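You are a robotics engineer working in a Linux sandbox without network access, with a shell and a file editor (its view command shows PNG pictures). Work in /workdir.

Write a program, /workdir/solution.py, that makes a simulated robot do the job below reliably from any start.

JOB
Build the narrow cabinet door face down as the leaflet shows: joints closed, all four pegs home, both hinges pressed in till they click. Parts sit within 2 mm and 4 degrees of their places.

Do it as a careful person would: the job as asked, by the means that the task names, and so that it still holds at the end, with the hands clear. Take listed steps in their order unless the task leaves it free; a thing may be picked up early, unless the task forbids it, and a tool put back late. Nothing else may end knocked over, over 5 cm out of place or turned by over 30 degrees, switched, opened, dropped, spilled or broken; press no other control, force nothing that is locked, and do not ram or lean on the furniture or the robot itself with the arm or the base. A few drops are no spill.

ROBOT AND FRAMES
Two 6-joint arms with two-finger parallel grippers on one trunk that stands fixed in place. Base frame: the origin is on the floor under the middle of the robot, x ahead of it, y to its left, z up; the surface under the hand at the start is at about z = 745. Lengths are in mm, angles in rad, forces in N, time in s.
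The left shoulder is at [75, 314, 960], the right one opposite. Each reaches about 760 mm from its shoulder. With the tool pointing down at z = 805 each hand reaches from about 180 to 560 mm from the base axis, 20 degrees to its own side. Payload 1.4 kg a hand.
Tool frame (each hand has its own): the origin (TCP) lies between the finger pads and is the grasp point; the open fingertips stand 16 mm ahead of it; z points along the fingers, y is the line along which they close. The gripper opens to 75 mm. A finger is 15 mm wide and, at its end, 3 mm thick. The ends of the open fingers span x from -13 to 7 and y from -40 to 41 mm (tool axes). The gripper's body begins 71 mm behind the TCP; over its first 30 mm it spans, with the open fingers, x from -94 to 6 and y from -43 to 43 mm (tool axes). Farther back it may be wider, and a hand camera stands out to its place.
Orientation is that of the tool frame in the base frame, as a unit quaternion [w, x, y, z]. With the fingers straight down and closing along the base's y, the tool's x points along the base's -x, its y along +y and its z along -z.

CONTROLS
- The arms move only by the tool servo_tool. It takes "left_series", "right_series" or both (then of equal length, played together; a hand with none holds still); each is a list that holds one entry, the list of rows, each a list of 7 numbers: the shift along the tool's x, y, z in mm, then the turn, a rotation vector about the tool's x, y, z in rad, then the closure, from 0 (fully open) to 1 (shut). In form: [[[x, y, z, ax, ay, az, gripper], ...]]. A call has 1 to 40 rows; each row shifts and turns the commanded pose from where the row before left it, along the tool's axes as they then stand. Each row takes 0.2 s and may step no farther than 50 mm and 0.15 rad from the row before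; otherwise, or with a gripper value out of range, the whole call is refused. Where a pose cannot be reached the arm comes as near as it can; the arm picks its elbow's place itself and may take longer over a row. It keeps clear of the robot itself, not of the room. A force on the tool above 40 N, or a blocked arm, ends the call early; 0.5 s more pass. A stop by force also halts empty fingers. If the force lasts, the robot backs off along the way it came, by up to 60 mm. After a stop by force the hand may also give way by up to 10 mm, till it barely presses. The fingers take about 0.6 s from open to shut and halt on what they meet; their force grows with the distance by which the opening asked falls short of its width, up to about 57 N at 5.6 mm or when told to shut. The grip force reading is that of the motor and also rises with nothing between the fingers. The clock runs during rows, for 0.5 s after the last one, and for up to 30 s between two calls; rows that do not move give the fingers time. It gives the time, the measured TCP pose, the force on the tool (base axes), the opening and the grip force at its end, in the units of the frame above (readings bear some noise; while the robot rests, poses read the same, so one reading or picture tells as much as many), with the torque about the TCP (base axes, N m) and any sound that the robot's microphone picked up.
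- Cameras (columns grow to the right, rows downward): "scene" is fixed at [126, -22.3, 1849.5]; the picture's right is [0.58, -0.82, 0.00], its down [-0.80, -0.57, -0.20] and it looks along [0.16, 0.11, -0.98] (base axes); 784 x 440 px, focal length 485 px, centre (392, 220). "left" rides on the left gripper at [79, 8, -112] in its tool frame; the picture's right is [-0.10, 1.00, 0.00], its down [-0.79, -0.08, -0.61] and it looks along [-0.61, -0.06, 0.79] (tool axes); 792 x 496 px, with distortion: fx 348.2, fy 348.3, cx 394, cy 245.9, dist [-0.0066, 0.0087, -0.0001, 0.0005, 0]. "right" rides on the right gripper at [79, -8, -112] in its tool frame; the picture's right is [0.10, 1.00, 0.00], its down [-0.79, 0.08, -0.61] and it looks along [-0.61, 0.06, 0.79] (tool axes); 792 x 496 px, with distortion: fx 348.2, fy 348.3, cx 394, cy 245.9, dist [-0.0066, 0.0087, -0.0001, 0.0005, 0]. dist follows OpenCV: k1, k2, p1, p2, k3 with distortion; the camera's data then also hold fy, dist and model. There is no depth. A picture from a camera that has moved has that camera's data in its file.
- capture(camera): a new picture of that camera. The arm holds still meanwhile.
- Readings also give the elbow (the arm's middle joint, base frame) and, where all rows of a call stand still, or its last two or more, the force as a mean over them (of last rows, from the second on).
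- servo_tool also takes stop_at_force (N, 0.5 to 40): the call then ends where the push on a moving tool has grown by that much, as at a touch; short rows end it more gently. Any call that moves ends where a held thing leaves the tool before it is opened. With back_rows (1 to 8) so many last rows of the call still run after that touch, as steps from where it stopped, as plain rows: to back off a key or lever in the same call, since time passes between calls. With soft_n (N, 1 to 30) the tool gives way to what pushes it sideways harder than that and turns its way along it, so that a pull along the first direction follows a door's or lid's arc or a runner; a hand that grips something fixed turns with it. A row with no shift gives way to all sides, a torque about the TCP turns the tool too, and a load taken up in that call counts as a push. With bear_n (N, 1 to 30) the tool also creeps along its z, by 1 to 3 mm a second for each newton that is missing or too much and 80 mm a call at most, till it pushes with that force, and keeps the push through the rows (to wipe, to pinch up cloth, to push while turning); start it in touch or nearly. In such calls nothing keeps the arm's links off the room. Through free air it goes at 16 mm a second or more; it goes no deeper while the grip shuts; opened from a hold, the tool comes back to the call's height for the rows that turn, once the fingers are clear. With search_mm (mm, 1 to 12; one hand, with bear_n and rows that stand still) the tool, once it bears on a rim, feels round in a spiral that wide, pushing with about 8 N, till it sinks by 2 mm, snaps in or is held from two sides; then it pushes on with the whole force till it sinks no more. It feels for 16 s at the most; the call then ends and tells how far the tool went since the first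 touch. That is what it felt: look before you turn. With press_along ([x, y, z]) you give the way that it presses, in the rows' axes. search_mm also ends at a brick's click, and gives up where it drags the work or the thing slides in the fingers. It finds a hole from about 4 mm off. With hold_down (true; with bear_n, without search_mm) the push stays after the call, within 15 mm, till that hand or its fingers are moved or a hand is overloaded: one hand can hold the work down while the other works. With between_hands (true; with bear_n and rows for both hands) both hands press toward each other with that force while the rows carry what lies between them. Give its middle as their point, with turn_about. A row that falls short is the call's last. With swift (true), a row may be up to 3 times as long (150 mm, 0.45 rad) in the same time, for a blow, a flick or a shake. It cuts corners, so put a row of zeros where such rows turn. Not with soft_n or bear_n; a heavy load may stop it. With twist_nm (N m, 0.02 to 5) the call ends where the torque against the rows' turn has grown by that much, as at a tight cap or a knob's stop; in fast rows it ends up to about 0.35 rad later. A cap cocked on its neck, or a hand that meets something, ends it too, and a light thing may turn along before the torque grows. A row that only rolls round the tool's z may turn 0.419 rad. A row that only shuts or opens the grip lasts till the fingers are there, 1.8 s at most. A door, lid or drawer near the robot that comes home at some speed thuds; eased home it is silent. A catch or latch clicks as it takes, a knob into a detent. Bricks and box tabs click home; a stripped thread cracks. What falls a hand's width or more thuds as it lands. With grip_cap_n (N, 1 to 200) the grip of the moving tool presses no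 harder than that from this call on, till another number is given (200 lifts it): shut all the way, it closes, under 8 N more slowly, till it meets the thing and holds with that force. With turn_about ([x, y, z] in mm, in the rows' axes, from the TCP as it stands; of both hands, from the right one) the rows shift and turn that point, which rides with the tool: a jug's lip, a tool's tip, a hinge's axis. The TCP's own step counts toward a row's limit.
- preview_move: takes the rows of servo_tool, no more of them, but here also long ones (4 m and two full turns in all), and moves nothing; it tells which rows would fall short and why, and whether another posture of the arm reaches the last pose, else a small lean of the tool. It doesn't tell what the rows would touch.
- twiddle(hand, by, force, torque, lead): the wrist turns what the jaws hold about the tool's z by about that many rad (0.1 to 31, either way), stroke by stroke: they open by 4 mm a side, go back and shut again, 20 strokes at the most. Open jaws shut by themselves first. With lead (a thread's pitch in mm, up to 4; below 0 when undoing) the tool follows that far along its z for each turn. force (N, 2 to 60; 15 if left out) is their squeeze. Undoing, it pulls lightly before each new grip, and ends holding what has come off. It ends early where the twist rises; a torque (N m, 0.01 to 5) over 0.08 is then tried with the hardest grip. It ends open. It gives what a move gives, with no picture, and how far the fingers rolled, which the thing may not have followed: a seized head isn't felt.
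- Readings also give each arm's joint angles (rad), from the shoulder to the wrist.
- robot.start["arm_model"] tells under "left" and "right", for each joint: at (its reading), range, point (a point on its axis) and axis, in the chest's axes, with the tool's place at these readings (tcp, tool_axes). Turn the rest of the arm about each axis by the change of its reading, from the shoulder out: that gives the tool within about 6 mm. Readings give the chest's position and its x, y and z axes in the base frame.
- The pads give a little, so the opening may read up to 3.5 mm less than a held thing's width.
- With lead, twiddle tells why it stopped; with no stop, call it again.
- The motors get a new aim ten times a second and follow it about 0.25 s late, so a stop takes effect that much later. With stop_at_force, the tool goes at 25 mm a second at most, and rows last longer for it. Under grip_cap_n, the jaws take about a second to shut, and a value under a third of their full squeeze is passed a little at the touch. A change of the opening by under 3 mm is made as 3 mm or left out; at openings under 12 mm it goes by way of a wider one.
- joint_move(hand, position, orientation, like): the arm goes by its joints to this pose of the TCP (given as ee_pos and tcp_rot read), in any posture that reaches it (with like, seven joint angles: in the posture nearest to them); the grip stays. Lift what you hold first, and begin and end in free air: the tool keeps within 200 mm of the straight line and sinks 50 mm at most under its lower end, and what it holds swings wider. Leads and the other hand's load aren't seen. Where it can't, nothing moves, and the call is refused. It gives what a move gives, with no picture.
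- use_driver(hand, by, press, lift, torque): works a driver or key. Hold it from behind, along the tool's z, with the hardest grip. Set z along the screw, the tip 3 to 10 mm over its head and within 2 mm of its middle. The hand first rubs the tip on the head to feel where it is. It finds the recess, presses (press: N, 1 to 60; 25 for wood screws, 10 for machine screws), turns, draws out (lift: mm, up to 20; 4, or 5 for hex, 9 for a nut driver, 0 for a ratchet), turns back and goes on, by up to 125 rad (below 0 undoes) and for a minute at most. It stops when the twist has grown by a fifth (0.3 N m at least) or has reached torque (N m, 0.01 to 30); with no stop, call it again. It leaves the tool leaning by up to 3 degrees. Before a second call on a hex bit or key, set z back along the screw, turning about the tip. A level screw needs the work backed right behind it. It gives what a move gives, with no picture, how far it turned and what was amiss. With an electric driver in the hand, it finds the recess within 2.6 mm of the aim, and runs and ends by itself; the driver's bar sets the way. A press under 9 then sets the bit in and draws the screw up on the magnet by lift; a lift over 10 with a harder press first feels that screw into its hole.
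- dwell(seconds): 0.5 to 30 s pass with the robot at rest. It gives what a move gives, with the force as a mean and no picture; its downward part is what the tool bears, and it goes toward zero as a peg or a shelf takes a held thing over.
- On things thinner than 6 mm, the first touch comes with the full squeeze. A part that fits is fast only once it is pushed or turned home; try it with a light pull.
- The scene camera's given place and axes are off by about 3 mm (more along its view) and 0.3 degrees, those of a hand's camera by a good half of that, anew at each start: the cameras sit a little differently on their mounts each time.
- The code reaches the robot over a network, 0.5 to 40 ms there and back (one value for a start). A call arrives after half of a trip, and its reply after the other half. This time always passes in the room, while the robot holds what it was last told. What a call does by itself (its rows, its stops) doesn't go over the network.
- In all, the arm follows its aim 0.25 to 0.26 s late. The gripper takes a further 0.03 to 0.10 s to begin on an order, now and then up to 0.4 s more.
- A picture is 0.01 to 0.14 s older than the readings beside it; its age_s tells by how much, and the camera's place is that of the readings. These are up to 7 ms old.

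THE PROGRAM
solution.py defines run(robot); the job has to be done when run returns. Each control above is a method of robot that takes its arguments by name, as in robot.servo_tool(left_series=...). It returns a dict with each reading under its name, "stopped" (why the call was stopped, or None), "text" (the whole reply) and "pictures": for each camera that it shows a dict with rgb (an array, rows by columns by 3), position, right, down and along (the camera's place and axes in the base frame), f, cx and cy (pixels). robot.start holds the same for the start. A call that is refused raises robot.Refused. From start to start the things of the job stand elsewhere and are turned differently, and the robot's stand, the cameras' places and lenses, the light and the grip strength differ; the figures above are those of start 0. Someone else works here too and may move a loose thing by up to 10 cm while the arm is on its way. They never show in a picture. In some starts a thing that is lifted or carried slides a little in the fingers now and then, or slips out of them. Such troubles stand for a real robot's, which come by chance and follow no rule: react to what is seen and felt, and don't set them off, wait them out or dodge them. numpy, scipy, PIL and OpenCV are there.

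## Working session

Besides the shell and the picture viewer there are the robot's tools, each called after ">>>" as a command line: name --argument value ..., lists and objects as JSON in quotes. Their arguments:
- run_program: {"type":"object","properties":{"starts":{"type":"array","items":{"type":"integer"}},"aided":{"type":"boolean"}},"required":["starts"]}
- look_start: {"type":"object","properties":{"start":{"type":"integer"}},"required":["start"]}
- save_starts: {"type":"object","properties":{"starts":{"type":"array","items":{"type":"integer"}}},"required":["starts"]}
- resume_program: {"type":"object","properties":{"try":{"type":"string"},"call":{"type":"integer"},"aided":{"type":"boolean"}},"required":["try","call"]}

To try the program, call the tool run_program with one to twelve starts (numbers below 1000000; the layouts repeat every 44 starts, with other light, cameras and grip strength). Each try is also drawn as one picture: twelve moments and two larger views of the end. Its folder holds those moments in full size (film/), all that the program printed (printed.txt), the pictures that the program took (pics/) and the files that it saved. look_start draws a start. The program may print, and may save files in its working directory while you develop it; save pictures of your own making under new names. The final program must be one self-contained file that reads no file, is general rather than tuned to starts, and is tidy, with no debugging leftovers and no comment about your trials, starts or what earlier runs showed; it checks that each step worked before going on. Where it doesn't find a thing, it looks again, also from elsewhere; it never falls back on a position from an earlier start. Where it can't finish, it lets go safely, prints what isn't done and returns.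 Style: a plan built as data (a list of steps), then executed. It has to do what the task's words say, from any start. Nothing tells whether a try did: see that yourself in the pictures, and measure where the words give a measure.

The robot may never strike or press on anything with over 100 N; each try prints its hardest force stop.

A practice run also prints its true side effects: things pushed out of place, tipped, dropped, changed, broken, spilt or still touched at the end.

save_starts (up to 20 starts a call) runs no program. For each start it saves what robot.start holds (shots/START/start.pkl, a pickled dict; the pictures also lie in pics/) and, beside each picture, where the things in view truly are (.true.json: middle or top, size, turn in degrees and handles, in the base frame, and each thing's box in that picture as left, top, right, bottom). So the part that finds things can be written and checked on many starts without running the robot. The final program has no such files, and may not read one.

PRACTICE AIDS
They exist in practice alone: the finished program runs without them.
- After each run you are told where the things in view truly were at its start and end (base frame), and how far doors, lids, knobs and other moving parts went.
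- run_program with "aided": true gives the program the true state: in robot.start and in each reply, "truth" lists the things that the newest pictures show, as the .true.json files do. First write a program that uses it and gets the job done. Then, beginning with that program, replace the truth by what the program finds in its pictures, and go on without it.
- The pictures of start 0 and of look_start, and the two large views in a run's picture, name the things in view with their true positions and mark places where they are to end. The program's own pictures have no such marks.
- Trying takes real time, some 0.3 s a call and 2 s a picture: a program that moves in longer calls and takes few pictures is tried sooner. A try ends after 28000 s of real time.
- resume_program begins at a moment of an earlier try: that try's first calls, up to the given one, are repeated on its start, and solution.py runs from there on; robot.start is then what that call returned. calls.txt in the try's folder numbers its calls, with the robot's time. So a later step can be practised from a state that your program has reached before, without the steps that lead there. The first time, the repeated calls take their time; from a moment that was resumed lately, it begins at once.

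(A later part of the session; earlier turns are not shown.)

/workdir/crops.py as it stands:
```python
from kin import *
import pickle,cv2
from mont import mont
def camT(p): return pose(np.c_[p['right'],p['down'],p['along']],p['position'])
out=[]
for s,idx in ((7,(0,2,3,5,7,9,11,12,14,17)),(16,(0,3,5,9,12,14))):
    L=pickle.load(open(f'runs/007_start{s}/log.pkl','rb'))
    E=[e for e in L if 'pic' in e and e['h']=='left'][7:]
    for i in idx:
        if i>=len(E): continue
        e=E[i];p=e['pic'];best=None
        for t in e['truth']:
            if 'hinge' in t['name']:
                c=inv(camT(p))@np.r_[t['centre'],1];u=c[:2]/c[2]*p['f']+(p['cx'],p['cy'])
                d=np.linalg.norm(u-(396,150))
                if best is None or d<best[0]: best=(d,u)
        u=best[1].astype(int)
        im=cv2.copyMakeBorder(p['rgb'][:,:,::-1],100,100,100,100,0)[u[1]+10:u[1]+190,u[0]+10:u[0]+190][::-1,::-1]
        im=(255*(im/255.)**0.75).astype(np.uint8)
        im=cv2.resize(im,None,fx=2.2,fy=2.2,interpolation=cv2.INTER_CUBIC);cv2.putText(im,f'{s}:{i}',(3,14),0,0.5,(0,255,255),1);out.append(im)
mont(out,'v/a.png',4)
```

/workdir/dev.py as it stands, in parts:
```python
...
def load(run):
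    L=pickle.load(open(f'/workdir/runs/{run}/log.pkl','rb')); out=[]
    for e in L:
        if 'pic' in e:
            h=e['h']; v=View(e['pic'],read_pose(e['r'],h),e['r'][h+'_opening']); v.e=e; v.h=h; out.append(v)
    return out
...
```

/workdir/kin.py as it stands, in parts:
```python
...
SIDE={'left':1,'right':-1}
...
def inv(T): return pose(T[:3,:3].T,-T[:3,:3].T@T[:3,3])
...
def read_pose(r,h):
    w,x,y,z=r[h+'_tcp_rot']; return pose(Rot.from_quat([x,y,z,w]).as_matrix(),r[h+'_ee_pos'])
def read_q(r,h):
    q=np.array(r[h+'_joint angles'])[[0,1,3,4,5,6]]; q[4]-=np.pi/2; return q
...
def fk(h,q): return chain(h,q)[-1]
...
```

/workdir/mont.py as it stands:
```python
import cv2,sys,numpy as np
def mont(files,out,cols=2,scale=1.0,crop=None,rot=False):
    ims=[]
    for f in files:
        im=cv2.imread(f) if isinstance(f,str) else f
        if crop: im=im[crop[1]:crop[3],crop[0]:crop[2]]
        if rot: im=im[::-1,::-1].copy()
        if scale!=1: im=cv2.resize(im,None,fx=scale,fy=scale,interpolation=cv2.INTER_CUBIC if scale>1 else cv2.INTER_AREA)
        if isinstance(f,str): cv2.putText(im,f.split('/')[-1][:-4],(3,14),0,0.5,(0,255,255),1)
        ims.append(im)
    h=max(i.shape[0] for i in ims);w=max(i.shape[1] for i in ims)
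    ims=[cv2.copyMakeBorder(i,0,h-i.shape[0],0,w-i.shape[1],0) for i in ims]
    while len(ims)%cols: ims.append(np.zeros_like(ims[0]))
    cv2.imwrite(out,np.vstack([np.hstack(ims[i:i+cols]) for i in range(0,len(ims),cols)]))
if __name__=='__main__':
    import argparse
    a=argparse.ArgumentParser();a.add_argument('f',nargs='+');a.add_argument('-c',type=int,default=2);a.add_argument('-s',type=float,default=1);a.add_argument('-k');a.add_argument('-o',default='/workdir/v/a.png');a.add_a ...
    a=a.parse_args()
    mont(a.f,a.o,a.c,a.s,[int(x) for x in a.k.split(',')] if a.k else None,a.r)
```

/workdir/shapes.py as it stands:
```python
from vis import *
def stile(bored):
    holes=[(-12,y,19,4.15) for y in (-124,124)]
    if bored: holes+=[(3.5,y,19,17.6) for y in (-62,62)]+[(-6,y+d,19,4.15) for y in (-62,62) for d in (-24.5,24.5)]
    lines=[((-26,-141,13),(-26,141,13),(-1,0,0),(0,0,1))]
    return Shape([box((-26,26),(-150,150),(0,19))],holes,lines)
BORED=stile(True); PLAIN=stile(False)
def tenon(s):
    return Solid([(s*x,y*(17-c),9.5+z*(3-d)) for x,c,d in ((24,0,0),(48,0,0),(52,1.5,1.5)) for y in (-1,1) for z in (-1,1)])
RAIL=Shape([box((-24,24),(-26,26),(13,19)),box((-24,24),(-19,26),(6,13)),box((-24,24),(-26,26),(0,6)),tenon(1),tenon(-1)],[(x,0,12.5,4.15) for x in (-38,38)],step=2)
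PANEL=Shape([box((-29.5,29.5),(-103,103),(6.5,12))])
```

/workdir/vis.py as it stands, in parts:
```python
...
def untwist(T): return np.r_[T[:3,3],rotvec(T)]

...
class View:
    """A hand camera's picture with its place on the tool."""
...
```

View /workdir/start0/pics/000_scene.png

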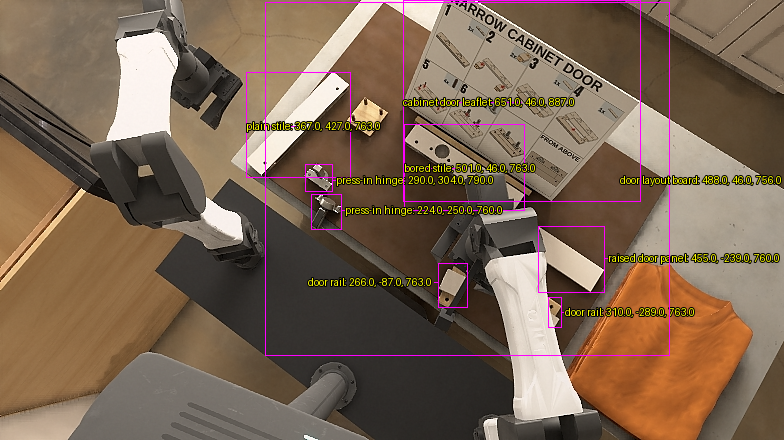

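```bash
cd /workdir; ls runs/007_start7/pics | head -80; ls runs/005_start0/pics | head -60; cat runs/008_start0/printed.txt | head -60
```

```text
000_left.json
000_left.png
000_right.json
000_right.png
000_scene.json
000_scene.png
005_right.json
005_right.png
007_right.json
007_right.png
009_right.json
009_right.png
012_right.json
012_right.png
014_right.json
014_right.png
016_right.json
016_right.png
019_right.json
019_right.png
024_left.json
024_left.png
026_left.json
026_left.png
029_left.json
029_left.png
031_left.json
031_left.png
033_left.json
033_left.png
036_left.json
036_left.png
038_left.json
038_left.png
041_left.json
041_left.png
043_left.json
043_left.png
045_left.json
045_left.png
048_left.json
048_left.png
050_left.json
050_left.png
052_left.json
052_left.png
054_left.json
054_left.png
056_left.json
056_left.png
059_left.json
059_left.png
061_left.json
061_left.png
063_left.json
063_left.png
066_left.json
066_left.png
068_left.json
068_left.png
070_left.json
070_left.png
072_left.json
072_left.png
074_left.json
074_left.png
076_left.json
076_left.png
078_left.json
078_left.png
083_right.json
083_right.png
086_right.json
086_right.png
088_right.json
088_right.png
091_right.json
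091_right.png
093_right.json
093_right.png
000_left.json
000_left.png
000_right.json
000_right.png
000_scene.json
000_scene.png
002_right.json
002_right.png
004_right.json
004_right.png
007_right.json
007_right.png
009_right.json
009_right.png
011_right.json
011_right.png
013_right.json
013_right.png
016_right.json
016_right.png
018_right.json
018_right.png
021_right.json
021_right.png
023_right.json
023_right.png
025_right.json
025_right.png
028_left.json
028_left.png
030_left.json
030_left.png
032_left.json
032_left.png
035_left.json
035_left.png
037_left.json
037_left.png
040_left.json
040_left.png
042_scene.json
042_scene.png
780 None [360.7, -20.5, 789.0] [-0.3, -0.9, 0.7] [0.0, 0.04, 0.05] [ -6. -24.   3.  11. -12. -13.]
770 None [362.6, -18.9, 781.1] [-0.4, -0.2, 0.3] [-0.02, 0.01, -0.01] [ -6. -24.  -6.  15. -12. -13.]
765 None [363.9, -17.6, 777.2] [0.6, 0.2, 1.2] [0.0, 0.04, 0.04] [ -6. -24. -10.  12. -12. -13.]
760 None [365.0, -16.4, 772.8] [-0.2, 1.2, 0.7] [0.01, 0.02, 0.04] [ -6. -25. -12.  12. -12. -13.]
750 None [365.2, -16.3, 770.7] [-0.3, -1.5, 7.1] [-0.03, 0.07, 0.03] [ -4. -41. -17.  32. -12. -11.]
740 None [365.1, -16.3, 770.3] [-0.2, -1.3, 11.4] [-0.05, 0.06, 0.05] [ -4. -61. -21.  57. -12. -11.]
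730 None [364.9, -16.0, 770.0] [-1.3, -3.6, 16.2] [-0.04, 0.02, 0.02] [ -4. -83. -24.  82. -12. -11.]
720 None [364.9, -16.0, 769.6] [-1.5, -4.8, 20.7] [-0.05, 0.07, 0.0] [  -4. -104.  -25.  106.  -14.  -11.]
710 None [364.8, -16.1, 769.2] [-1.7, -5.3, 26.0] [-0.05, 0.14, 0.0] [  -6. -125.  -29.  134.  -16.  -11.]
700 None [365.0, -16.1, 768.8] [-1.7, -6.7, 30.1] [-0.06, 0.15, 0.02] [  -9. -139.  -43.  172.  -25.  -11.]
720 None [365.1, -16.3, 769.5] [0.3, -3.0, 21.6] [-0.1, 0.15, 0.0] [ -9. -94. -44. 126. -26. -11.]
740 None [365.4, -16.1, 770.3] [1.9, -1.2, 12.9] [-0.05, 0.08, 0.0] [-11. -51. -39.  75. -26. -11.]
760 None [365.8, -16.5, 771.1] [2.1, 0.9, 6.6] [0.01, 0.07, 0.03] [-11.  -9. -30.  25. -26. -13.]
780 None [365.3, -17.0, 771.7] [2.3, 2.3, 0.0] [0.08, -0.04, -0.04] [-11.  27. -13. -25. -23. -13.]
800 None [357.1, -24.5, 784.3] [1.1, 0.6, -1.1] [-0.01, -0.03, 0.01] [ -8.  36.   8. -16. -12. -13.]
time: 55.3
left_ee_pos: [298.2, 198.6, 927.0]
left_tcp_rot: [-0.01, -0.25, 0.968, 0.004]
left_ft_force: [0.5, -0.4, 1.3]
left_moment: [-0.01, -0.01, -0.01]
left_opening: 75.0
left_finger_force: 0.1
left_joint angles: [0.279, 0.103, 0.0, 1.932, 1.127, 1.567, 0.784]
left_elbow: [105.1, 287.1, 1223.0]
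right_ee_pos: [365.8, -17.1, 771.4]
right_tcp_rot: [0.004, -0.002, 1.0, 0.013]
right_ft_force: [0.1, 0.1, 2.0]
right_moment: [-0.04, -0.03, -0.03]
right_opening: 0.0
right_finger_force: 39.3
right_joint angles: [0.675, 0.869, 0.0, 1.431, 0.819, 1.557, 0.67]
right_elbow: [233.1, -162.0, 1130.0]
right joints allow a turn about the tool's z of: [1.396, -2.793]
chest position: [0.1, 0.0, 960.0]
chest axes: [[1.0, 0.0, 0.0], [0.0, 1.0, 0.0], [0.0, 0.0, 1.0]]
stopped in row 11 (right hand): the force on the tool changed by as much as was asked; the commanded pose now lies on the row's line, as far along as the tool got
[365.8, -17.1, 771.5] [-0.3, -0.4, 0.5]
[365.8, -17.1, 771.5] [-0.8, -0.3, 1.0]
[365.8, -17.1, 771.5] [-0.1, -0.3, 0.9]
[364.0, -19.1, 772.1] [0.6, 0.5, -0.2]
[359.0, -22.9, 775.0] [0.4, -0.3, -1.0]
[359.8, -22.5, 785.0] [-0.6, 1.2, -1.1]
time: 67.5
left_ee_pos: [298.2, 198.7, 927.0]
left_tcp_rot: [-0.011, -0.249, 0.968, 0.004]
left_ft_force: [0.6, 0.2, -0.2]
left_mean force: [0.05, -0.01, 0.2]
left_moment: [0.01, -0.03, 0.02]
left_opening: 75.0
left_finger_force: 0.0
left_joint angles: [0.279, 0.103, 0.0, 1.932, 1.127, 1.567, 0.784]
left_elbow: [105.1, 287.1, 1223.0]
right_ee_pos: [369.4, -13.5, 769.4]
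right_tcp_rot: [0.007, -0.001, 1.0, 0.021]
right_ft_force: [-2.8, -5.4, 18.9]
right_mean force: [-1.1, -2.84, 11.64]
right_moment: [-0.05, 0.08, 0.05]
right_opening: 0.0
right_finger_force: 39.5
right_joint angles: [0.674, 0.878, 0.0, 1.421, 0.806, 1.548, 0.67]
```

```bash
cd /workdir; rm -f v/a.png; python mont.py runs/007_start7/pics/{005_right,012_right,033_left,054_left,083_right,091_right}.png -c 2 -s 0.9 -r
```

```text
(no output)
```

View /workdir/v/a.png

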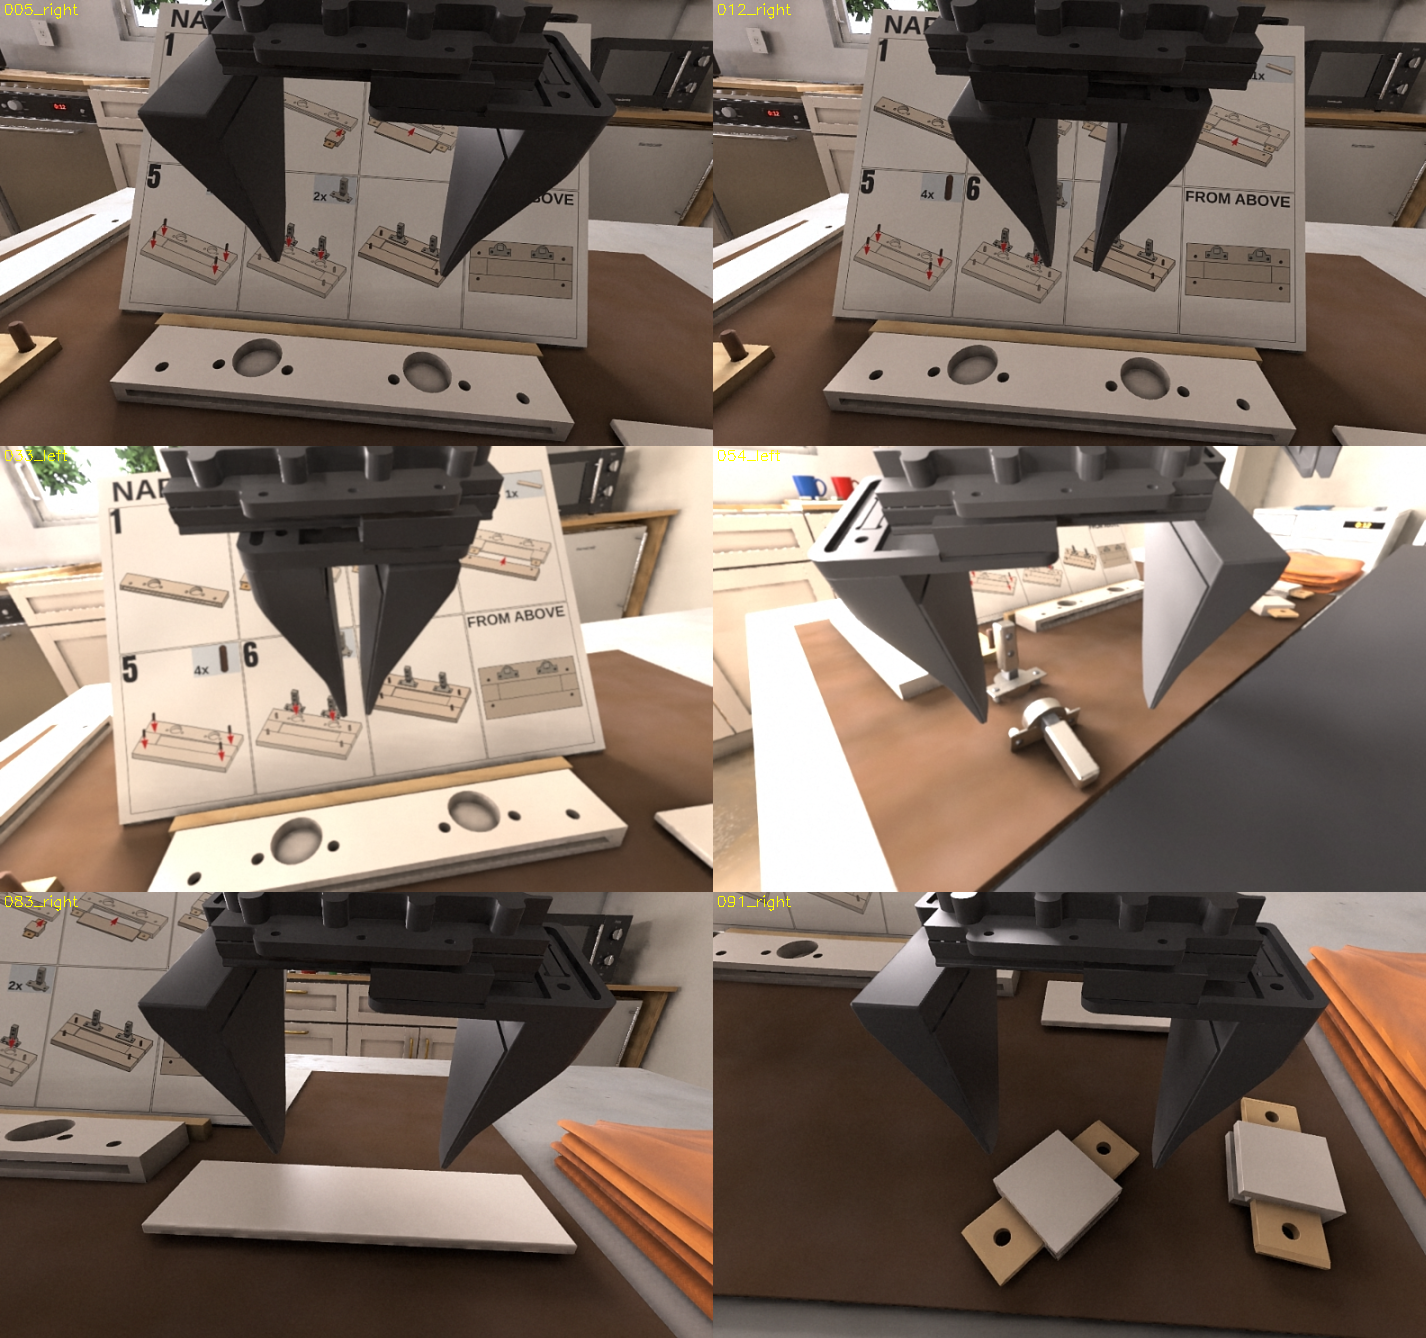

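```bash
cd /workdir; cat > /tmp/a.py <<'E'
import sys; sys.path.insert(0,'/workdir')
from dev import *
import json
print(open('shots/3/pics/000_left.json').read())
A=[]
for s in range(44):
    r=pickle.load(open(f'shots/{s}/start.pkl','rb'))
    row=[]
    for h in SIDE:
        T=fk(h,read_q(r,h)); v=View(r['pictures'][h],T,75); M=inv(T)@v.cam
        row+=[*r[h+'_ee_pos'],*M[:3,3]]
    A.append(row+list(r['chest position']))
A=np.array(A); print(A.min(0));print(A.max(0)); print(A[:8])
print(r.keys()); print(r['pictures']['left'].keys(), r['pictures']['left']['position'],r['pictures']['left']['right'])
E
python /tmp/a.py; ls v; python an5.py 2>&1 | grep -v "  dp" | cut -c1-230 | head -60
```

```text
{"position": [156.2, 499.1, 1135.8], "right": [0.0877, 0.9959, 0.0192], "down": [0.7868, -0.0811, 0.6119], "along": [0.611, -0.0386, -0.7906], "f": 348.2, "cx": 394.0, "cy": 245.9, "fy": 348.3, "dist": [-0.0066, 0.0087, -0.0001, 0.0005, 0], "model": "radial", "age_s": 0.027}
[ 163.4   215.7   967.6    78.12    6.84 -113.44  251.4  -440.3   967.9    77.51   -9.14 -112.53   -0.1    -0.2   959.8 ]
[ 365.5   530.4  1031.3    79.58    8.38 -112.39  336.5     3.5  1026.7    80.52   -6.23 -111.5     0.2     0.2   960.2 ]
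[[ 227.6   502.1   970.5    79.03    7.04 -112.76  260.3   -75.7  1008.9    77.9    -7.23 -111.86    0.1     0.    960.  ]
 [ 324.9   347.2  1009.2    78.82    8.38 -112.57  269.1     0.1   994.     78.67   -8.92 -112.02   -0.1    -0.2   960.  ]
 [ 204.5   516.    969.6    79.2     7.98 -112.92  270.3     0.7   973.9    77.69   -8.3  -112.15   -0.     -0.    960.  ]
 [ 234.8   494.3  1022.6    78.18    7.6  -113.21  267.8   -67.2  1004.5    80.52   -7.77 -112.03   -0.1    -0.1   960.1 ]
 [ 214.    513.6   970.     78.4     7.29 -112.69  270.3   -25.9   972.4    78.86   -6.54 -111.96    0.2     0.1   960.  ]
 [ 220.    500.   1029.1    78.12    8.11 -112.94  265.7   -55.6   971.8    80.11   -8.08 -112.24   -0.     -0.1   960.1 ]
 [ 183.2   523.9   994.     79.38    8.36 -113.15  269.9   -31.1   972.3    78.2    -9.03 -112.27    0.1     0.1   960.  ]
 [ 267.1   452.5   967.7    79.16    7.04 -112.49  336.5  -204.3   971.8    78.15   -6.57 -112.09   -0.      0.2   960.  ]]
dict_keys(['stopped', 'text', 'time', 'left_ee_pos', 'left_tcp_rot', 'left_ft_force', 'left_moment', 'left_opening', 'left_finger_force', 'left_joint angles', 'left_elbow', 'right_ee_pos', 'right_tcp_rot', 'right_ft_force', 'right_moment', 'right_opening', 'right_finger_force', 'right_joint angles', 'right_elbow', 'chest position', 'chest axes', 'pictures', 'arm_model'])
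dict_keys(['position', 'right', 'down', 'along', 'f', 'cx', 'cy', 'fy', 'dist', 'model', 'age_s', 'rgb']) [ 109.9  526.3 1082.4] [0.08 1.   0.  ]
D.pkl
a.png
b.png
m0.png
m1.png
(0, 'right')
   (1, 0, 0, 0, 0) rms [1.5  1.91 1.03 0.13 0.22 0.18] 
   (0, 0, 0, 0, 1) rms [2.44 1.2  1.23 0.43 0.55 0.37] [  0   0   0   0   0   0   0   0   0   0   0   0   0   0   0   0   0   0   0   0   5  14   5 -22 -23   7]
   (1, 0, 0, 0, 1) rms [0.93 1.31 0.91 0.31 0.22 0.23] [  2  -9  24 -34 -16   3   0   0   0   0   0   0   0   0   0   0   0   0   0   0   4  -1   0   1 -17   3]
   (1, 0, 0, 1, 0) rms [0.72 1.17 0.34 0.16 0.17 0.2 ] 
   (1, 0, 0, 1, 1) rms [0.62 0.97 0.34 0.13 0.13 0.2 ] 
   (1, 1, 0, 1, 1) rms [0.4  0.35 0.26 0.07 0.06 0.07] 
   (1, 1, 1, 1, 1) rms [0.39 0.33 0.27 0.06 0.05 0.07] [ -5  -3 -13 -12 -24   0   3   1   0   1   4   2  10   7 -34   1 -24  -7 -15  -5  -8   4   6  -3  -7   0]
(0, 'left')
   (1, 0, 0, 0, 0) rms [2.96 3.46 3.68 0.55 1.38 0.25] 
   (0, 0, 0, 0, 1) rms [4.94 3.4  3.75 0.95 1.86 0.5 ] [  0   0   0   0   0   0   0   0   0   0   0   0   0   0   0   0   0   0   0   0   9  -6   4  42 -34  22]
   (1, 0, 0, 0, 1) rms [1.76 2.38 2.79 0.63 1.47 0.29] [ 13   1  27 -65 -21 -10   0   0   0   0   0   0   0   0   0   0   0   0   0   0  11  28 -22   7 -16   6]
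   (1, 0, 0, 1, 0) rms [1.15 1.33 2.28 0.55 1.35 0.25] 
   (1, 0, 0, 1, 1) rms [0.72 0.97 2.25 0.53 1.35 0.25] 
   (1, 1, 0, 1, 1) rms [1.16 1.2  2.17 0.53 1.21 0.15] 
   (1, 1, 1, 1, 1) rms [1.25 1.24 2.19 0.53 1.19 0.14] [ -5  -1 -10 -40 -27 -18   5   2   2   6   8   2  18 -36 -57   7 -10  -4 -10   5   2   9  22  -2   6  17]
(12, 'right')
   (1, 0, 0, 0, 0) rms [4.77 2.58 3.45 0.64 0.7  0.31] 
   (0, 0, 0, 0, 1) rms [7.93 6.06 3.23 1.8  1.04 1.18] [   0    0    0    0    0    0    0    0    0    0    0    0    0    0    0    0    0    0    0    0   12 -137   31   83  155  -59]
   (1, 0, 0, 0, 1) rms [3.8  2.13 3.07 0.65 0.52 0.36] [-31  30 -20 136 -33 -34   0   0   0   0   0   0   0   0   0   0   0   0   0   0 -51 -42  15  13  24 -28]
   (1, 0, 0, 1, 0) rms [3.65 2.5  3.26 0.56 0.45 0.3 ] 
   (1, 0, 0, 1, 1) rms [3.4  1.9  2.91 0.52 0.37 0.31] 
   (1, 1, 0, 1, 1) rms [2.41 2.42 2.27 0.36 0.36 0.19] 
   (1, 1, 1, 1, 1) rms [2.38 2.39 2.32 0.34 0.36 0.18] [  5 114  -8  90 -19 -11   7   5  10   1   6   5  -4  55  93 -56 100  35  -8   5 -12 -27  10   5   1  -7]
(12, 'left')
   (1, 0, 0, 0, 0) rms [1.22 2.09 1.78 0.14 0.22 0.19] 
   (0, 0, 0, 0, 1) rms [3.01 1.56 1.58 0.44 0.65 0.29] [  0   0   0   0   0   0   0   0   0   0   0   0   0   0   0   0   0   0   0   0  -2  16  20 -18  17  51]
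   (1, 0, 0, 0, 1) rms [0.75 1.44 1.3  0.19 0.23 0.19] [ -3   8  -4  19  13 -26   0   0   0   0   0   0   0   0   0   0   0   0   0   0 -11  -2  14   1   3  27]
   (1, 0, 0, 1, 0) rms [0.57 1.29 0.64 0.15 0.15 0.17] 
   (1, 0, 0, 1, 1) rms [0.45 0.91 0.58 0.13 0.18 0.16] 
   (1, 1, 0, 1, 1) rms [0.48 0.72 0.31 0.1  0.16 0.1 ] 
   (1, 1, 1, 1, 1) rms [0.45 0.66 0.23 0.1  0.15 0.09] [  3  -4  15  24   9 -22   3   2   1   2   2   2  15  17  31  -6 -21   1 -17  -3  -4   4   4   3   1  21]
(27, 'right')
   (1, 0, 0, 0, 0) rms [0.97 1.58 1.1  0.15 0.14 0.16] 
   (0, 0, 0, 0, 1) rms [1.83 1.32 1.45 0.31 0.55 0.25] [  0   0   0   0   0   0   0   0   0   0   0   0   0   0   0   0   0   0   0   0  -4   5   2 -22 -14  -2]
   (1, 0, 0, 0, 1) rms [0.78 1.23 0.94 0.18 0.13 0.18] [ -5  -7  16 -24 -20  -4   0   0   0   0   0   0   0   0   0   0   0   0   0   0  -1   1   0  -2  -9  -5]
   (1, 0, 0, 1, 0) rms [0.69 1.51 0.52 0.16 0.15 0.16] 
   (1, 0, 0, 1, 1) rms [0.54 1.1  0.4  0.14 0.09 0.17] 
   (1, 1, 0, 1, 1) rms [0.34 0.57 0.19 0.06 0.07 0.08] 
   (1, 1, 1, 1, 1) rms [0.35 0.54 0.19 0.06 0.05 0.07] [ -4   0   2 -16 -30  -4   4   2   1   1   1   1  10  -9 -16  -1 -21  -8 -14  -4 -10   3  -8  -3  -3  -5]
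(27, 'left')
   (1, 0, 0, 0, 0) rms [1.1  1.86 1.05 0.15 0.2  0.21] 
   (0, 0, 0, 0, 1) rms [1.97 1.66 0.82 0.14 0.2  0.22] [  0   0   0   0   0   0   0   0   0   0   0   0   0   0   0   0   0   0   0   0  10   6 -13  -5   2  -7]
   (1, 0, 0, 0, 1) rms [0.87 1.41 0.76 0.18 0.19 0.21] [ -4  -1  18  -8   2   2   0   0   0   0   0   0   0   0   0   0   0   0   0   0   2  -4 -24   1  -3  -2]
   (1, 0, 0, 1, 0) rms [1.01 1.81 0.75 0.13 0.19 0.21] 
   (1, 0, 0, 1, 1) rms [0.89 1.3  0.74 0.17 0.19 0.21] 
   (1, 1, 0, 1, 1) rms [0.32 0.37 0.2  0.08 0.13 0.07] 
   (1, 1, 1, 1, 1) rms [0.28 0.33 0.17 0.09 0.12 0.07] [ -2  -8   6   0  -5   2   4   2   1   1   2   2   6  23  -3   1  -9   3  -3   2   1  -3 -20  -3  -2  -2]
```

```bash
cd /workdir; cat > /tmp/a.py <<'E'
import sys; sys.path.insert(0,'/workdir')
from dev import *
out=[]
for h in SIDE:
    ims=[];M=[]
    for s in range(44):
        r=pickle.load(open(f'shots/{s}/start.pkl','rb')); p=r['pictures'][h]
        g=cv2.GaussianBlur(np.log(p['rgb'].astype(np.float32).mean(2)+10),(0,0),0.7)
        e=np.hypot(cv2.Sobel(g,cv2.CV_32F,1,0),cv2.Sobel(g,cv2.CV_32F,0,1)); ims.append(e/(e+0.4))
        v=View(p,None,75); M.append(untwist(inv(fk(h,read_q(r,h)))@v.cam))
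    M=np.array(M); print(h,M.mean(0)*[1,1,1,1000,1000,1000],M.std(0)*[1,1,1,1000,1000,1000])
    out.append(cv2.cvtColor(np.uint8(np.clip(np.mean(ims,0)*330,0,255)),cv2.COLOR_GRAY2BGR)[::-1,::-1].copy())
mont(out,'v/a.png',2)
E
rm -f v/a.png; python /tmp/a.py
```

```text
left [  78.73    7.69 -112.93 -496.55 -547.54 1601.75] [0.43 0.45 0.25 1.66 1.23 1.17]
right [  79.08   -7.79 -112.06 -533.87 -483.91 1415.45] [0.91 0.91 0.21 1.51 1.16 1.19]
```

View /workdir/v/a.png

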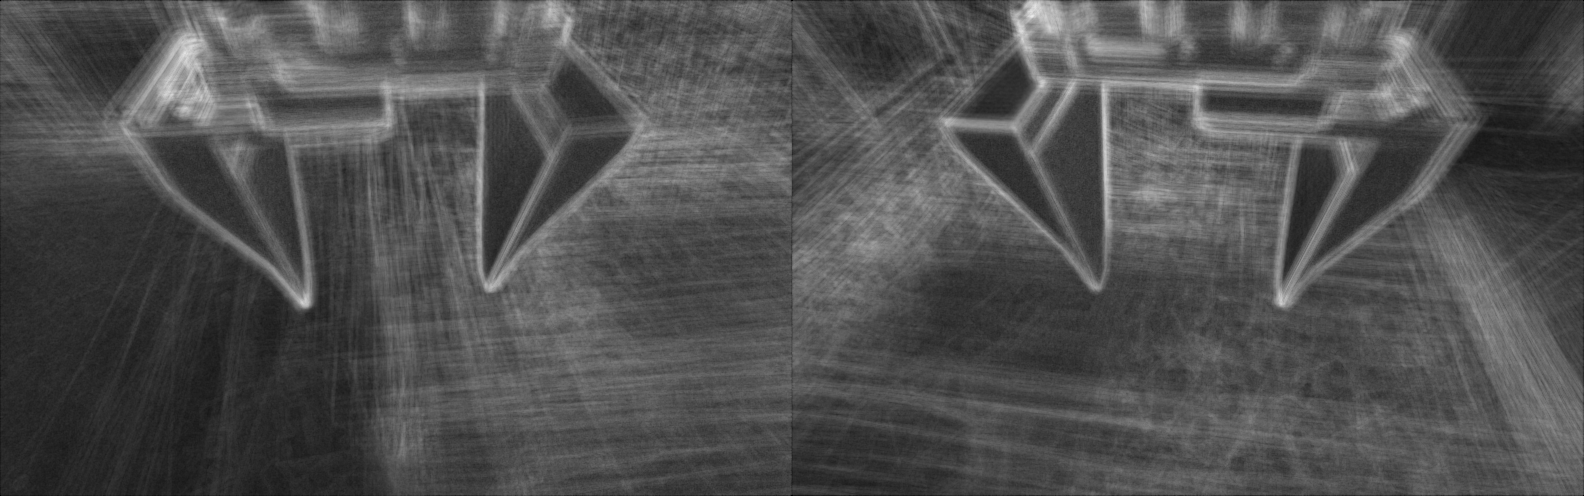

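```bash
cd /workdir; cat > /tmp/a.py <<'E'
import sys; sys.path.insert(0,'/workdir')
from dev import *
for h in SIDE:
    M=[];N=[]
    for s in range(44):
        r=pickle.load(open(f'shots/{s}/start.pkl','rb')); p=r['pictures'][h]
        v=View(p,None,75); M.append(untwist(inv(read_pose(r,h))@v.cam)); N.append(untwist(inv(fk(h,read_q(r,h)))@read_pose(r,h)))
    M=np.array(M); N=np.array(N); k=[1,1,1,1000,1000,1000]; print(h,M.mean(0)*k,M.std(0)*k); print('   fk->read',N.mean(0)*k,N.std(0)*k)
for run in ('006_start0','006_start12','007_start7'):
  V=load(run)
  for h in SIDE:
    M=np.array([untwist(inv(fk(h,read_q(v.e['r'],h)))@v.cam) for v in V if v.h==h]); print(run,h,len(M),M.mean(0)*k,M.std(0)*k)
    M=np.array([untwist(inv(fk(h,read_q(v.e['r'],h)))@v.tool) for v in V if v.h==h]); print('      ',M.mean(0)*k,M.std(0)*k)
print(r['arm_model']['left'])
print(V[3].e['r'])
E
python /tmp/a.py
```

```text
left [  78.93    7.79 -112.95 -496.42 -547.56 1601.28] [0.45 0.48 0.2  1.46 1.14 1.22]
   fk->read [-0.2  -0.1   0.02 -0.24 -0.04  0.42] [0.21 0.14 0.21 0.97 1.23 0.99]
right [  78.99   -7.73 -112.05 -533.46 -483.67 1415.46] [0.89 0.88 0.2  1.23 1.19 1.18]
   fk->read [ 0.04 -0.05 -0.05 -0.14 -0.41  0.04] [0.26 0.22 0.25 1.   1.08 0.98]
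006_start0 left 16 [  79.05    7.47 -112.89 -497.18 -547.15 1601.99] [0.21 0.25 0.2  0.68 0.86 0.96]
       [-0.11  0.06  0.02 -0.25  0.09 -0.05] [0.28 0.19 0.28 1.19 1.1  0.78]
006_start0 right 16 [  78.21   -7.37 -111.79 -534.22 -484.2  1416.06] [0.3  0.45 0.29 0.86 0.65 0.86]
       [-0.08 -0.03  0.01  0.05 -0.36  0.15] [0.32 0.38 0.35 1.09 0.93 1.39]
006_start12 left 16 [  78.84    7.12 -112.99 -496.63 -547.71 1600.76] [0.37 0.17 0.24 0.82 1.19 0.55]
       [-0.07 -0.08 -0.02  0.18  0.01 -0.23] [0.24 0.25 0.25 1.   1.14 1.06]
006_start12 right 16 [  78.48   -6.7  -111.71 -534.02 -483.6  1414.35] [0.53 0.29 0.24 0.95 0.68 0.63]
       [-0.02  0.07  0.03 -0.05 -0.55 -0.07] [0.28 0.21 0.27 1.05 1.14 0.98]
007_start7 left 25 [  78.64    7.36 -112.95 -495.11 -547.75 1602.07] [0.23 0.32 0.22 1.17 1.55 1.06]
       [-0.   -0.01 -0.01 -0.01  0.15  0.36] [0.23 0.19 0.2  1.06 1.31 1.14]
007_start7 right 19 [  78.23   -7.09 -111.77 -533.09 -483.3  1416.37] [0.49 0.65 0.4  1.14 0.83 1.16]
       [-0.11 -0.06  0.   -0.25 -0.21  0.08] [0.29 0.27 0.24 0.87 1.   1.31]
{'at': [-0.90391, 0.03124, 0.0, 1.83556, 1.27252, 1.5708, -0.88994], 'range': [[-2.58309, 3.01942], [-1.53589, 2.05949], [0.0, 0.0], [0.03491, 3.05433], [-1.53589, 1.53589], [0.03491, 3.10669], [-2.05949, 2.05949]], 'point': [[60.0, 300.0, -40.9], [72.4, 315.7, 0.0], [72.4, 315.7, 0.0], [77.5, 322.2, 263.9], [233.3, 520.0, 249.8], [257.8, 551.2, 175.9], [233.4, 520.3, 140.5]], 'axis': [[0.0, 0.0, -1.0], [-0.7857, 0.6186, 0.0], [0.0, 0.0, 0.0], [-0.7857, 0.6186, 0.0], [-0.7857, 0.6186, 0.0], [0.6186, 0.7857, 0.0023], [-0.0014, -0.0019, 1.0]], 'slides': [False, False, False, False, False, False, False], 'tcp': [189.6, 519.9, 9.4], 'tool_axes': [[-0.9999, -0.0139, -0.0014], [-0.0139, 0.9999, 0.0018], [0.0014, 0.0019, -1.0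]]}
{'stopped': None, 'time': 11.7, 'left_ee_pos': [272.1, 449.8, 968.6], 'left_tcp_rot': [-0.009, 0.0, 1.0, 0.0], 'left_ft_force': [-1.5, -1.3, -0.6], 'left_mean force': [-1.3, -0.5, -0.55], 'left_moment': [0.0, 0.04, -0.03], 'left_opening': 74.9, 'left_finger_force': 0.1, 'left_joint angles': [-0.524, 0.108, 0.0, 1.759, 1.29, 1.58, -0.524], 'left_elbow': [102.1, 324.1, 1222.1], 'right_ee_pos': [464.0, -56.8, 902.4], 'right_tcp_rot': [0.252, -0.005, 0.968, 0.003], 'right_ft_force': [-1.7, -0.5, -0.1], 'right_mean force': [-1.05, -0.8, -0.12], 'right_moment': [0.01, 0.03, -0.01], 'right_opening': 19.0, 'right_finger_force': 0.1, 'right_joint angles': [0.59, 0.543, 0.0, 1.468, 0.693, 1.84, 0.52], 'right_elbow': [189.8, -212.9, 1186.0], "right joints allow a turn about the tool's z of": [1.571, -2.618], 'chest position': [-0.0, 0.2, 960.0], 'chest axes': [[1.0, 0.0, 0.0], [0.0, 1.0, 0.0], [0.0, 0.0, 1.0]], 'truth': [{'name': 'bored stile', 'centre': [500.0, -54.0, 763.0], 'size': [300.0, 52.0, 19.0], 'yaw': -90.0, 'tilt': 0, 'foot_top_z': [754.0, 773.0]}, {'name': 'plain stile', 'centre': [577.0, 277.0, 763.0], 'size': [300.0, 52.0, 19.0], 'yaw': 2.0, 'tilt': 0, 'foot_top_z': [754.0, 773.0]}, {'name': 'door rail', 'centre': [280.0, -262.0, 763.0], 'size': [52.0, 104.0, 19.0], 'yaw': -133.0, 'tilt': 0, 'foot_top_z': [754.0, 773.0]}, {'name': 'door rail', 'centre': [302.0, -393.0, 763.0], 'size': [52.0, 104.0, 19.0], 'yaw': 80.0, 'tilt': 0, 'foot_top_z': [754.0, 773.0]}, {'name': 'raised door panel', 'centre': [455.0, -339.0, 760.0], 'size': [206.0, 59.0, 12.0], 'yaw': -90.0, 'tilt': 0, 'foot_top_z': [754.0, 766.0]}, {'name': 'walnut peg', 'centre': [451.0, 181.0, 772.0], 'size': [8.0, 8.0, 36.0], 'yaw': -90.0, 'tilt': 0, 'foot_top_z': [754.0, 790.0]}, {'name': 'walnut peg',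 'centre': [501.0, 181.0, 772.0], 'size': [8.0, 8.0, 36.0], 'yaw': -90.0, 'tilt': 0, 'foot_top_z': [754.0, 790.0]}, {'name': 'press-in hinge', 'centre': [263.0, 230.0, 766.0], 'size': [64.0, 36.0, 72.0], 'yaw': -99.0, 'tilt': 105, 'foot_top_z': [739.0, 792.0]}, {'name': 'press-in hinge', 'centre': [370.0, 204.0, 790.0], 'size': [64.0, 36.0, 72.0], 'yaw': -90.0, 'tilt': 0, 'foot_top_z': [754.0, 826.0]}, {'name': 'door layout board', 'centre': [488.0, -54.0, 756.0], 'size': [820.0, 535.0, 23.0], 'yaw': -90.0, 'tilt': 0, 'foot_top_z': [745.0, 768.0]}, {'name': 'cabinet door leaflet', 'centre': [651.0, -54.0, 887.0], 'size': [420.0, 193.0, 265.0], 'yaw': -90.0, 'tilt': 0, 'foot_top_z': [754.0, 1019.0]}]}
```

```bash
cd /workdir; cat > /tmp/a.py <<'E'
import sys; sys.path.insert(0,'/workdir')
from dev import *
for h in SIDE:
    M=[];Q=[]
    for s in range(44):
        r=pickle.load(open(f'shots/{s}/start.pkl','rb')); p=r['pictures'][h]
        v=View(p,None,75); M.append(untwist(inv(read_pose(r,h))@v.cam)[:3]); Q.append(np.r_[read_q(r,h)])
    for run in ('006_start0','006_start12','007_start7','007_start31'):
        for v in load(run):
            if v.h==h: M.append(untwist(inv(v.tool)@v.cam)[:3]); Q.append(read_q(v.e['r'],h))
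    M=np.array(M);Q=np.array(Q)
    for j in range(6):
        A=np.c_[np.ones(len(Q)),np.cos(Q[:,j]),np.sin(Q[:,j])]; c=np.linalg.lstsq(A,M,rcond=None)[0]; print(h,j,(M-A@c).std(0),M.std(0), c.T.ravel() if j==5 else '')
    o=np.argsort(Q[:44,5]); print(np.c_[Q[o,5],M[o]][::3])
E
python /tmp/a.py
```

```text
left 0 [0.45 0.47 0.2 ] [0.45 0.49 0.2 ] 
left 1 [0.44 0.43 0.2 ] [0.45 0.49 0.2 ] 
left 2 [0.44 0.45 0.2 ] [0.45 0.49 0.2 ] 
left 3 [0.41 0.47 0.19] [0.45 0.49 0.2 ] 
left 4 [0.43 0.46 0.2 ] [0.45 0.49 0.2 ] 
left 5 [0.42 0.38 0.2 ] [0.45 0.49 0.2 ] [  79.19   -0.44    0.19    7.94   -0.58   -0.28 -113.02    0.11   -0.04]
[[  -0.99   78.68    7.8  -113.33]
 [  -0.89   78.21    7.62 -113.16]
 [  -0.84   79.7     7.87 -112.94]
 [  -0.81   78.78    7.43 -112.54]
 [  -0.8    79.28    7.36 -112.9 ]
 [  -0.76   79.52    8.03 -113.42]
 [  -0.74   79.44    7.02 -112.99]
 [  -0.7    78.67    7.01 -113.2 ]
 [  -0.66   78.75    6.9  -113.07]
 [  -0.65   79.37    7.98 -113.01]
 [  -0.64   79.37    8.22 -113.29]
 [  -0.58   78.97    7.47 -112.72]
 [  -0.53   79.39    7.06 -112.73]
 [  -0.02   79.49    7.38 -112.83]
 [   0.21   78.59    7.46 -113.14]]
right 0 [0.8  0.76 0.32] [0.81 0.76 0.32] 
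right 1 [0.8  0.73 0.31] [0.81 0.76 0.32] 
right 2 [0.8  0.74 0.32] [0.81 0.76 0.32] 
right 3 [0.8  0.7  0.31] [0.81 0.76 0.32] 
right 4 [0.8  0.74 0.31] [0.81 0.76 0.32] 
right 5 [0.76 0.76 0.31] [0.81 0.76 0.32] [  78.93   -0.47    0.5    -7.3     0.03   -0.01 -111.87   -0.05   -0.18]
[[  -0.47   79.46   -8.56 -111.94]
 [  -0.29   78.92   -8.68 -112.11]
 [   0.46   77.77   -7.29 -111.92]
 [   0.51   79.82   -8.06 -111.86]
 [   0.55   79.69   -8.39 -112.24]
 [   0.58   79.87   -8.02 -111.98]
 [   0.72   78.32   -7.18 -111.92]
 [   0.74   79.48   -6.59 -111.8 ]
 [   0.76   79.73   -7.98 -112.14]
 [   0.76   77.61   -8.57 -111.86]
 [   0.79   79.71   -6.51 -112.38]
 [   0.8    78.02   -8.79 -112.21]
 [   0.82   78.15   -6.41 -112.22]
 [   0.84   80.04   -8.27 -112.04]
 [   0.85   77.47   -8.26 -111.83]]
```

```bash
mkdir -p /workdir/src /workdir/old; cd /workdir; mv an*.py chk.py crops.py old/; cp solution.py old/explore.py; cat > src/p1_geometry.py <<'E'
"""Builds the narrow cabinet door: rails, panel, plain stile, pegs and hinges, in the leaflet's order.

Lengths are in mm, angles in rad and forces in N. The door frame has its origin under the middle of the
bored stile, x toward the fence, y to the left and z up.
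"""
import itertools

import cv2
import numpy as np
from scipy.spatial import ConvexHull
from scipy.spatial.transform import Rotation


class Setback(Exception):
    """An attempt did not work; the step may be tried again."""


# ---------------------------------------------------------------- poses

DOWN = np.diag([-1.0, 1.0, -1.0])
UP = np.array([0.0, 0.0, 1.0])
DEG = np.pi / 180


def rx(a):
    c, s = np.cos(a), np.sin(a)
    return np.array([[1, 0, 0], [0, c, -s], [0, s, c]])


def ry(a):
    c, s = np.cos(a), np.sin(a)
    return np.array([[c, 0, s], [0, 1, 0], [-s, 0, c]])


def rz(a):
    c, s = np.cos(a), np.sin(a)
    return np.array([[c, -s, 0], [s, c, 0], [0, 0, 1]])


def rot(vector):
    return cv2.Rodrigues(np.array(vector, float))[0]


def rotvec(R):
    return Rotation.from_matrix(R[:3, :3]).as_rotvec()


def pose(R=None, p=(0, 0, 0)):
    T = np.eye(4)
    if R is not None:
        T[:3, :3] = R
    T[:3, 3] = p
    return T


def at(x=0.0, y=0.0, z=0.0, yaw=0.0):
    return pose(rz(yaw), (x, y, z))


def inv(T):
    return pose(T[:3, :3].T, -T[:3, :3].T @ T[:3, 3])


def apply(T, points):
    return np.asarray(points, float) @ T[:3, :3].T + T[:3, 3]


def unit(v):
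    return v / (np.linalg.norm(v, axis=-1, keepdims=True) + 1e-12)


def nudge(T, x):
    """T shifted by x[:3] and turned about its own origin by x[3:], both along the outer axes."""
    return pose(rot(x[3:6]) @ T[:3, :3], T[:3, 3] + x[:3])


def gap(A, B):
    """The nudge that takes A to B."""
    return np.r_[B[:3, 3] - A[:3, 3], rotvec(B[:3, :3] @ A[:3, :3].T)]


def raised(T, height):
    return at(z=height) @ T


def yaw_of(T):
    return np.arctan2(-T[0, 1], T[1, 1])


def tilt_of(T):
    return np.arccos(np.clip(T[2, 2], -1, 1))


def levers(frames, axes, point):
    """How a body at point moves when it is turned about each axis through each frame's origin."""
    axes = np.array(axes)
    return np.vstack([np.cross(axes, point - np.array([F[:3, 3] for F in frames])).T, axes.T])


# ---------------------------------------------------------------- arm kinematics

SIDE = {'left': 1, 'right': -1}
JOINT_LOW = np.array([-2.583, -1.535, 0.035, -1.535, -1.535, -2.059])
JOINT_HIGH = np.array([3.019, 2.059, 3.054, 1.535, 1.535, 2.059])
STIFFNESS = np.array([80.0, 80.0, 80.0, 10.0, 10.0, 10.0])
WRIST = np.array([-44.0, 0.0, -166.3])


def read_joints(reply, hand):
    return np.array(reply[hand + '_joint angles'])[[0, 1, 3, 4, 5, 6]] - (0, 0, 0, 0, np.pi / 2, 0)


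def links(hand, q):
    """The frames of the six joints and of the tool."""
    s = SIDE[hand]
    frames = [pose(rz(-s * q[0]), (60, 300 * s, 960))]
    for R, p in ((ry(q[1]), (20, 0, 0)), (ry(q[2] - np.pi / 2), (0, 0, 264)), (ry(q[3] - np.pi / 2), (245, 0, 60)),
                 (rx(s * q[4]), (0, 0, -74)), (rz(s * q[5]), (0, 0, 0)), (DOWN, (-44, 0, -166.3))):
        frames.append(frames[-1] @ pose(R, p))
    return frames


def forward(hand, q):
    return links(hand, q)[-1]


def jacobian(hand, q, point=None):
    s, L = SIDE[hand], links(hand, q)
    axes = [-s * L[0][:3, 2], L[1][:3, 1], L[2][:3, 1], L[3][:3, 1], s * L[4][:3, 0], s * L[5][:3, 2]]
    return levers(L[:6], axes, L[6][:3, 3] if point is None else point)


def inverse(hand, T):
    """The joints that put the tool at T, or None if it is out of reach."""
    s = SIDE[hand]
    w = apply(T, WRIST) - (60, 300 * s, 960)
    azimuth = np.arctan2(w[1], w[0])
    M = rz(-azimuth) @ T[:3, :3] @ DOWN
    pitch, lean, roll = np.arctan2(M[0, 2], M[2, 2]), -np.arcsin(np.clip(M[1, 2], -1, 1)), np.arctan2(M[1, 0], M[1, 1])
    x, z = np.hypot(w[0], w[1]) - 20 + 74 * np.sin(pitch), w[2] + 74 * np.cos(pitch)
    upper, fore = 264, np.hypot(245, 60)
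    c = (x * x + z * z - upper ** 2 - fore ** 2) / (2 * upper * fore)
    if abs(c) > 1:
        return None
    bend = np.arccos(c)
    shoulder = np.arctan2(x, z) - np.arctan2(fore * np.sin(bend), upper + fore * c)
    elbow = bend + np.arctan2(60, 245)
    return np.array([-s * azimuth, shoulder, elbow, pitch - shoulder - elbow + np.pi, s * lean, s * roll])
E
cat src/p1_geometry.py > solution.py; cat >> solution.py <<'E'
import pickle
def run(robot):
    rng=np.random.default_rng(1); log=[]
    for h in ('right','left'):
        s=SIDE[h]
        aim=read_joints(robot.start,h); st={'aim':aim,'q':aim.copy()}
        def send(aims,still=1):
            rows=[]
            for a in aims:
                A,B=forward(h,st['aim']),forward(h,a); g=gap(A,B)
                n=int(max(1,np.ceil(np.linalg.norm(g[:3])/35),np.ceil(np.linalg.norm(g[3:])/.11)))
                for i in range(n):
                    B=forward(h,st['aim']+(a-st['aim'])*(i+1)/n); D=inv(A)@B; rows.append([*map(float,D[:3,3]),*map(float,rotvec(D)),0]); A=B
                st['aim']=a
            r=robot.servo_tool(**{h+'_series':[rows+[[0]*7]*still]}); st['q']=read_joints(r,h); return r
        f=np.array([8,30,20,18,17,18])*1e-3
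        for p,R in (((430,60*s,880),ry(0)),((550,60*s,900),ry(-.5))):
            q=inverse(h,pose(R@DOWN,p)); send([q],2)
            for k in range(26):
                size=rng.choice([.002,.004,.008,.015,.04]) 
                d=rng.choice([-1,0,1,1,-1],6)*size
                if size>.01: d=np.where(abs(st['q']+d-q)>.05,-d,d)
                q0=st['q'].copy(); a0=st['aim'].copy()
                a=np.where(d==0,st['aim'],q0+d+f*np.sign(d))
                send([a],0); q1=st['q'].copy()
                if k%3==0: send([a],1)
                log.append((h,p,size,d,q0,a0,a,q1,st['q'].copy()))
        send([inverse(h,pose(DOWN,(260,330*s,990)))],1)
    pickle.dump(log,open('log.pkl','wb'))
E
```

```text
(no output)
```

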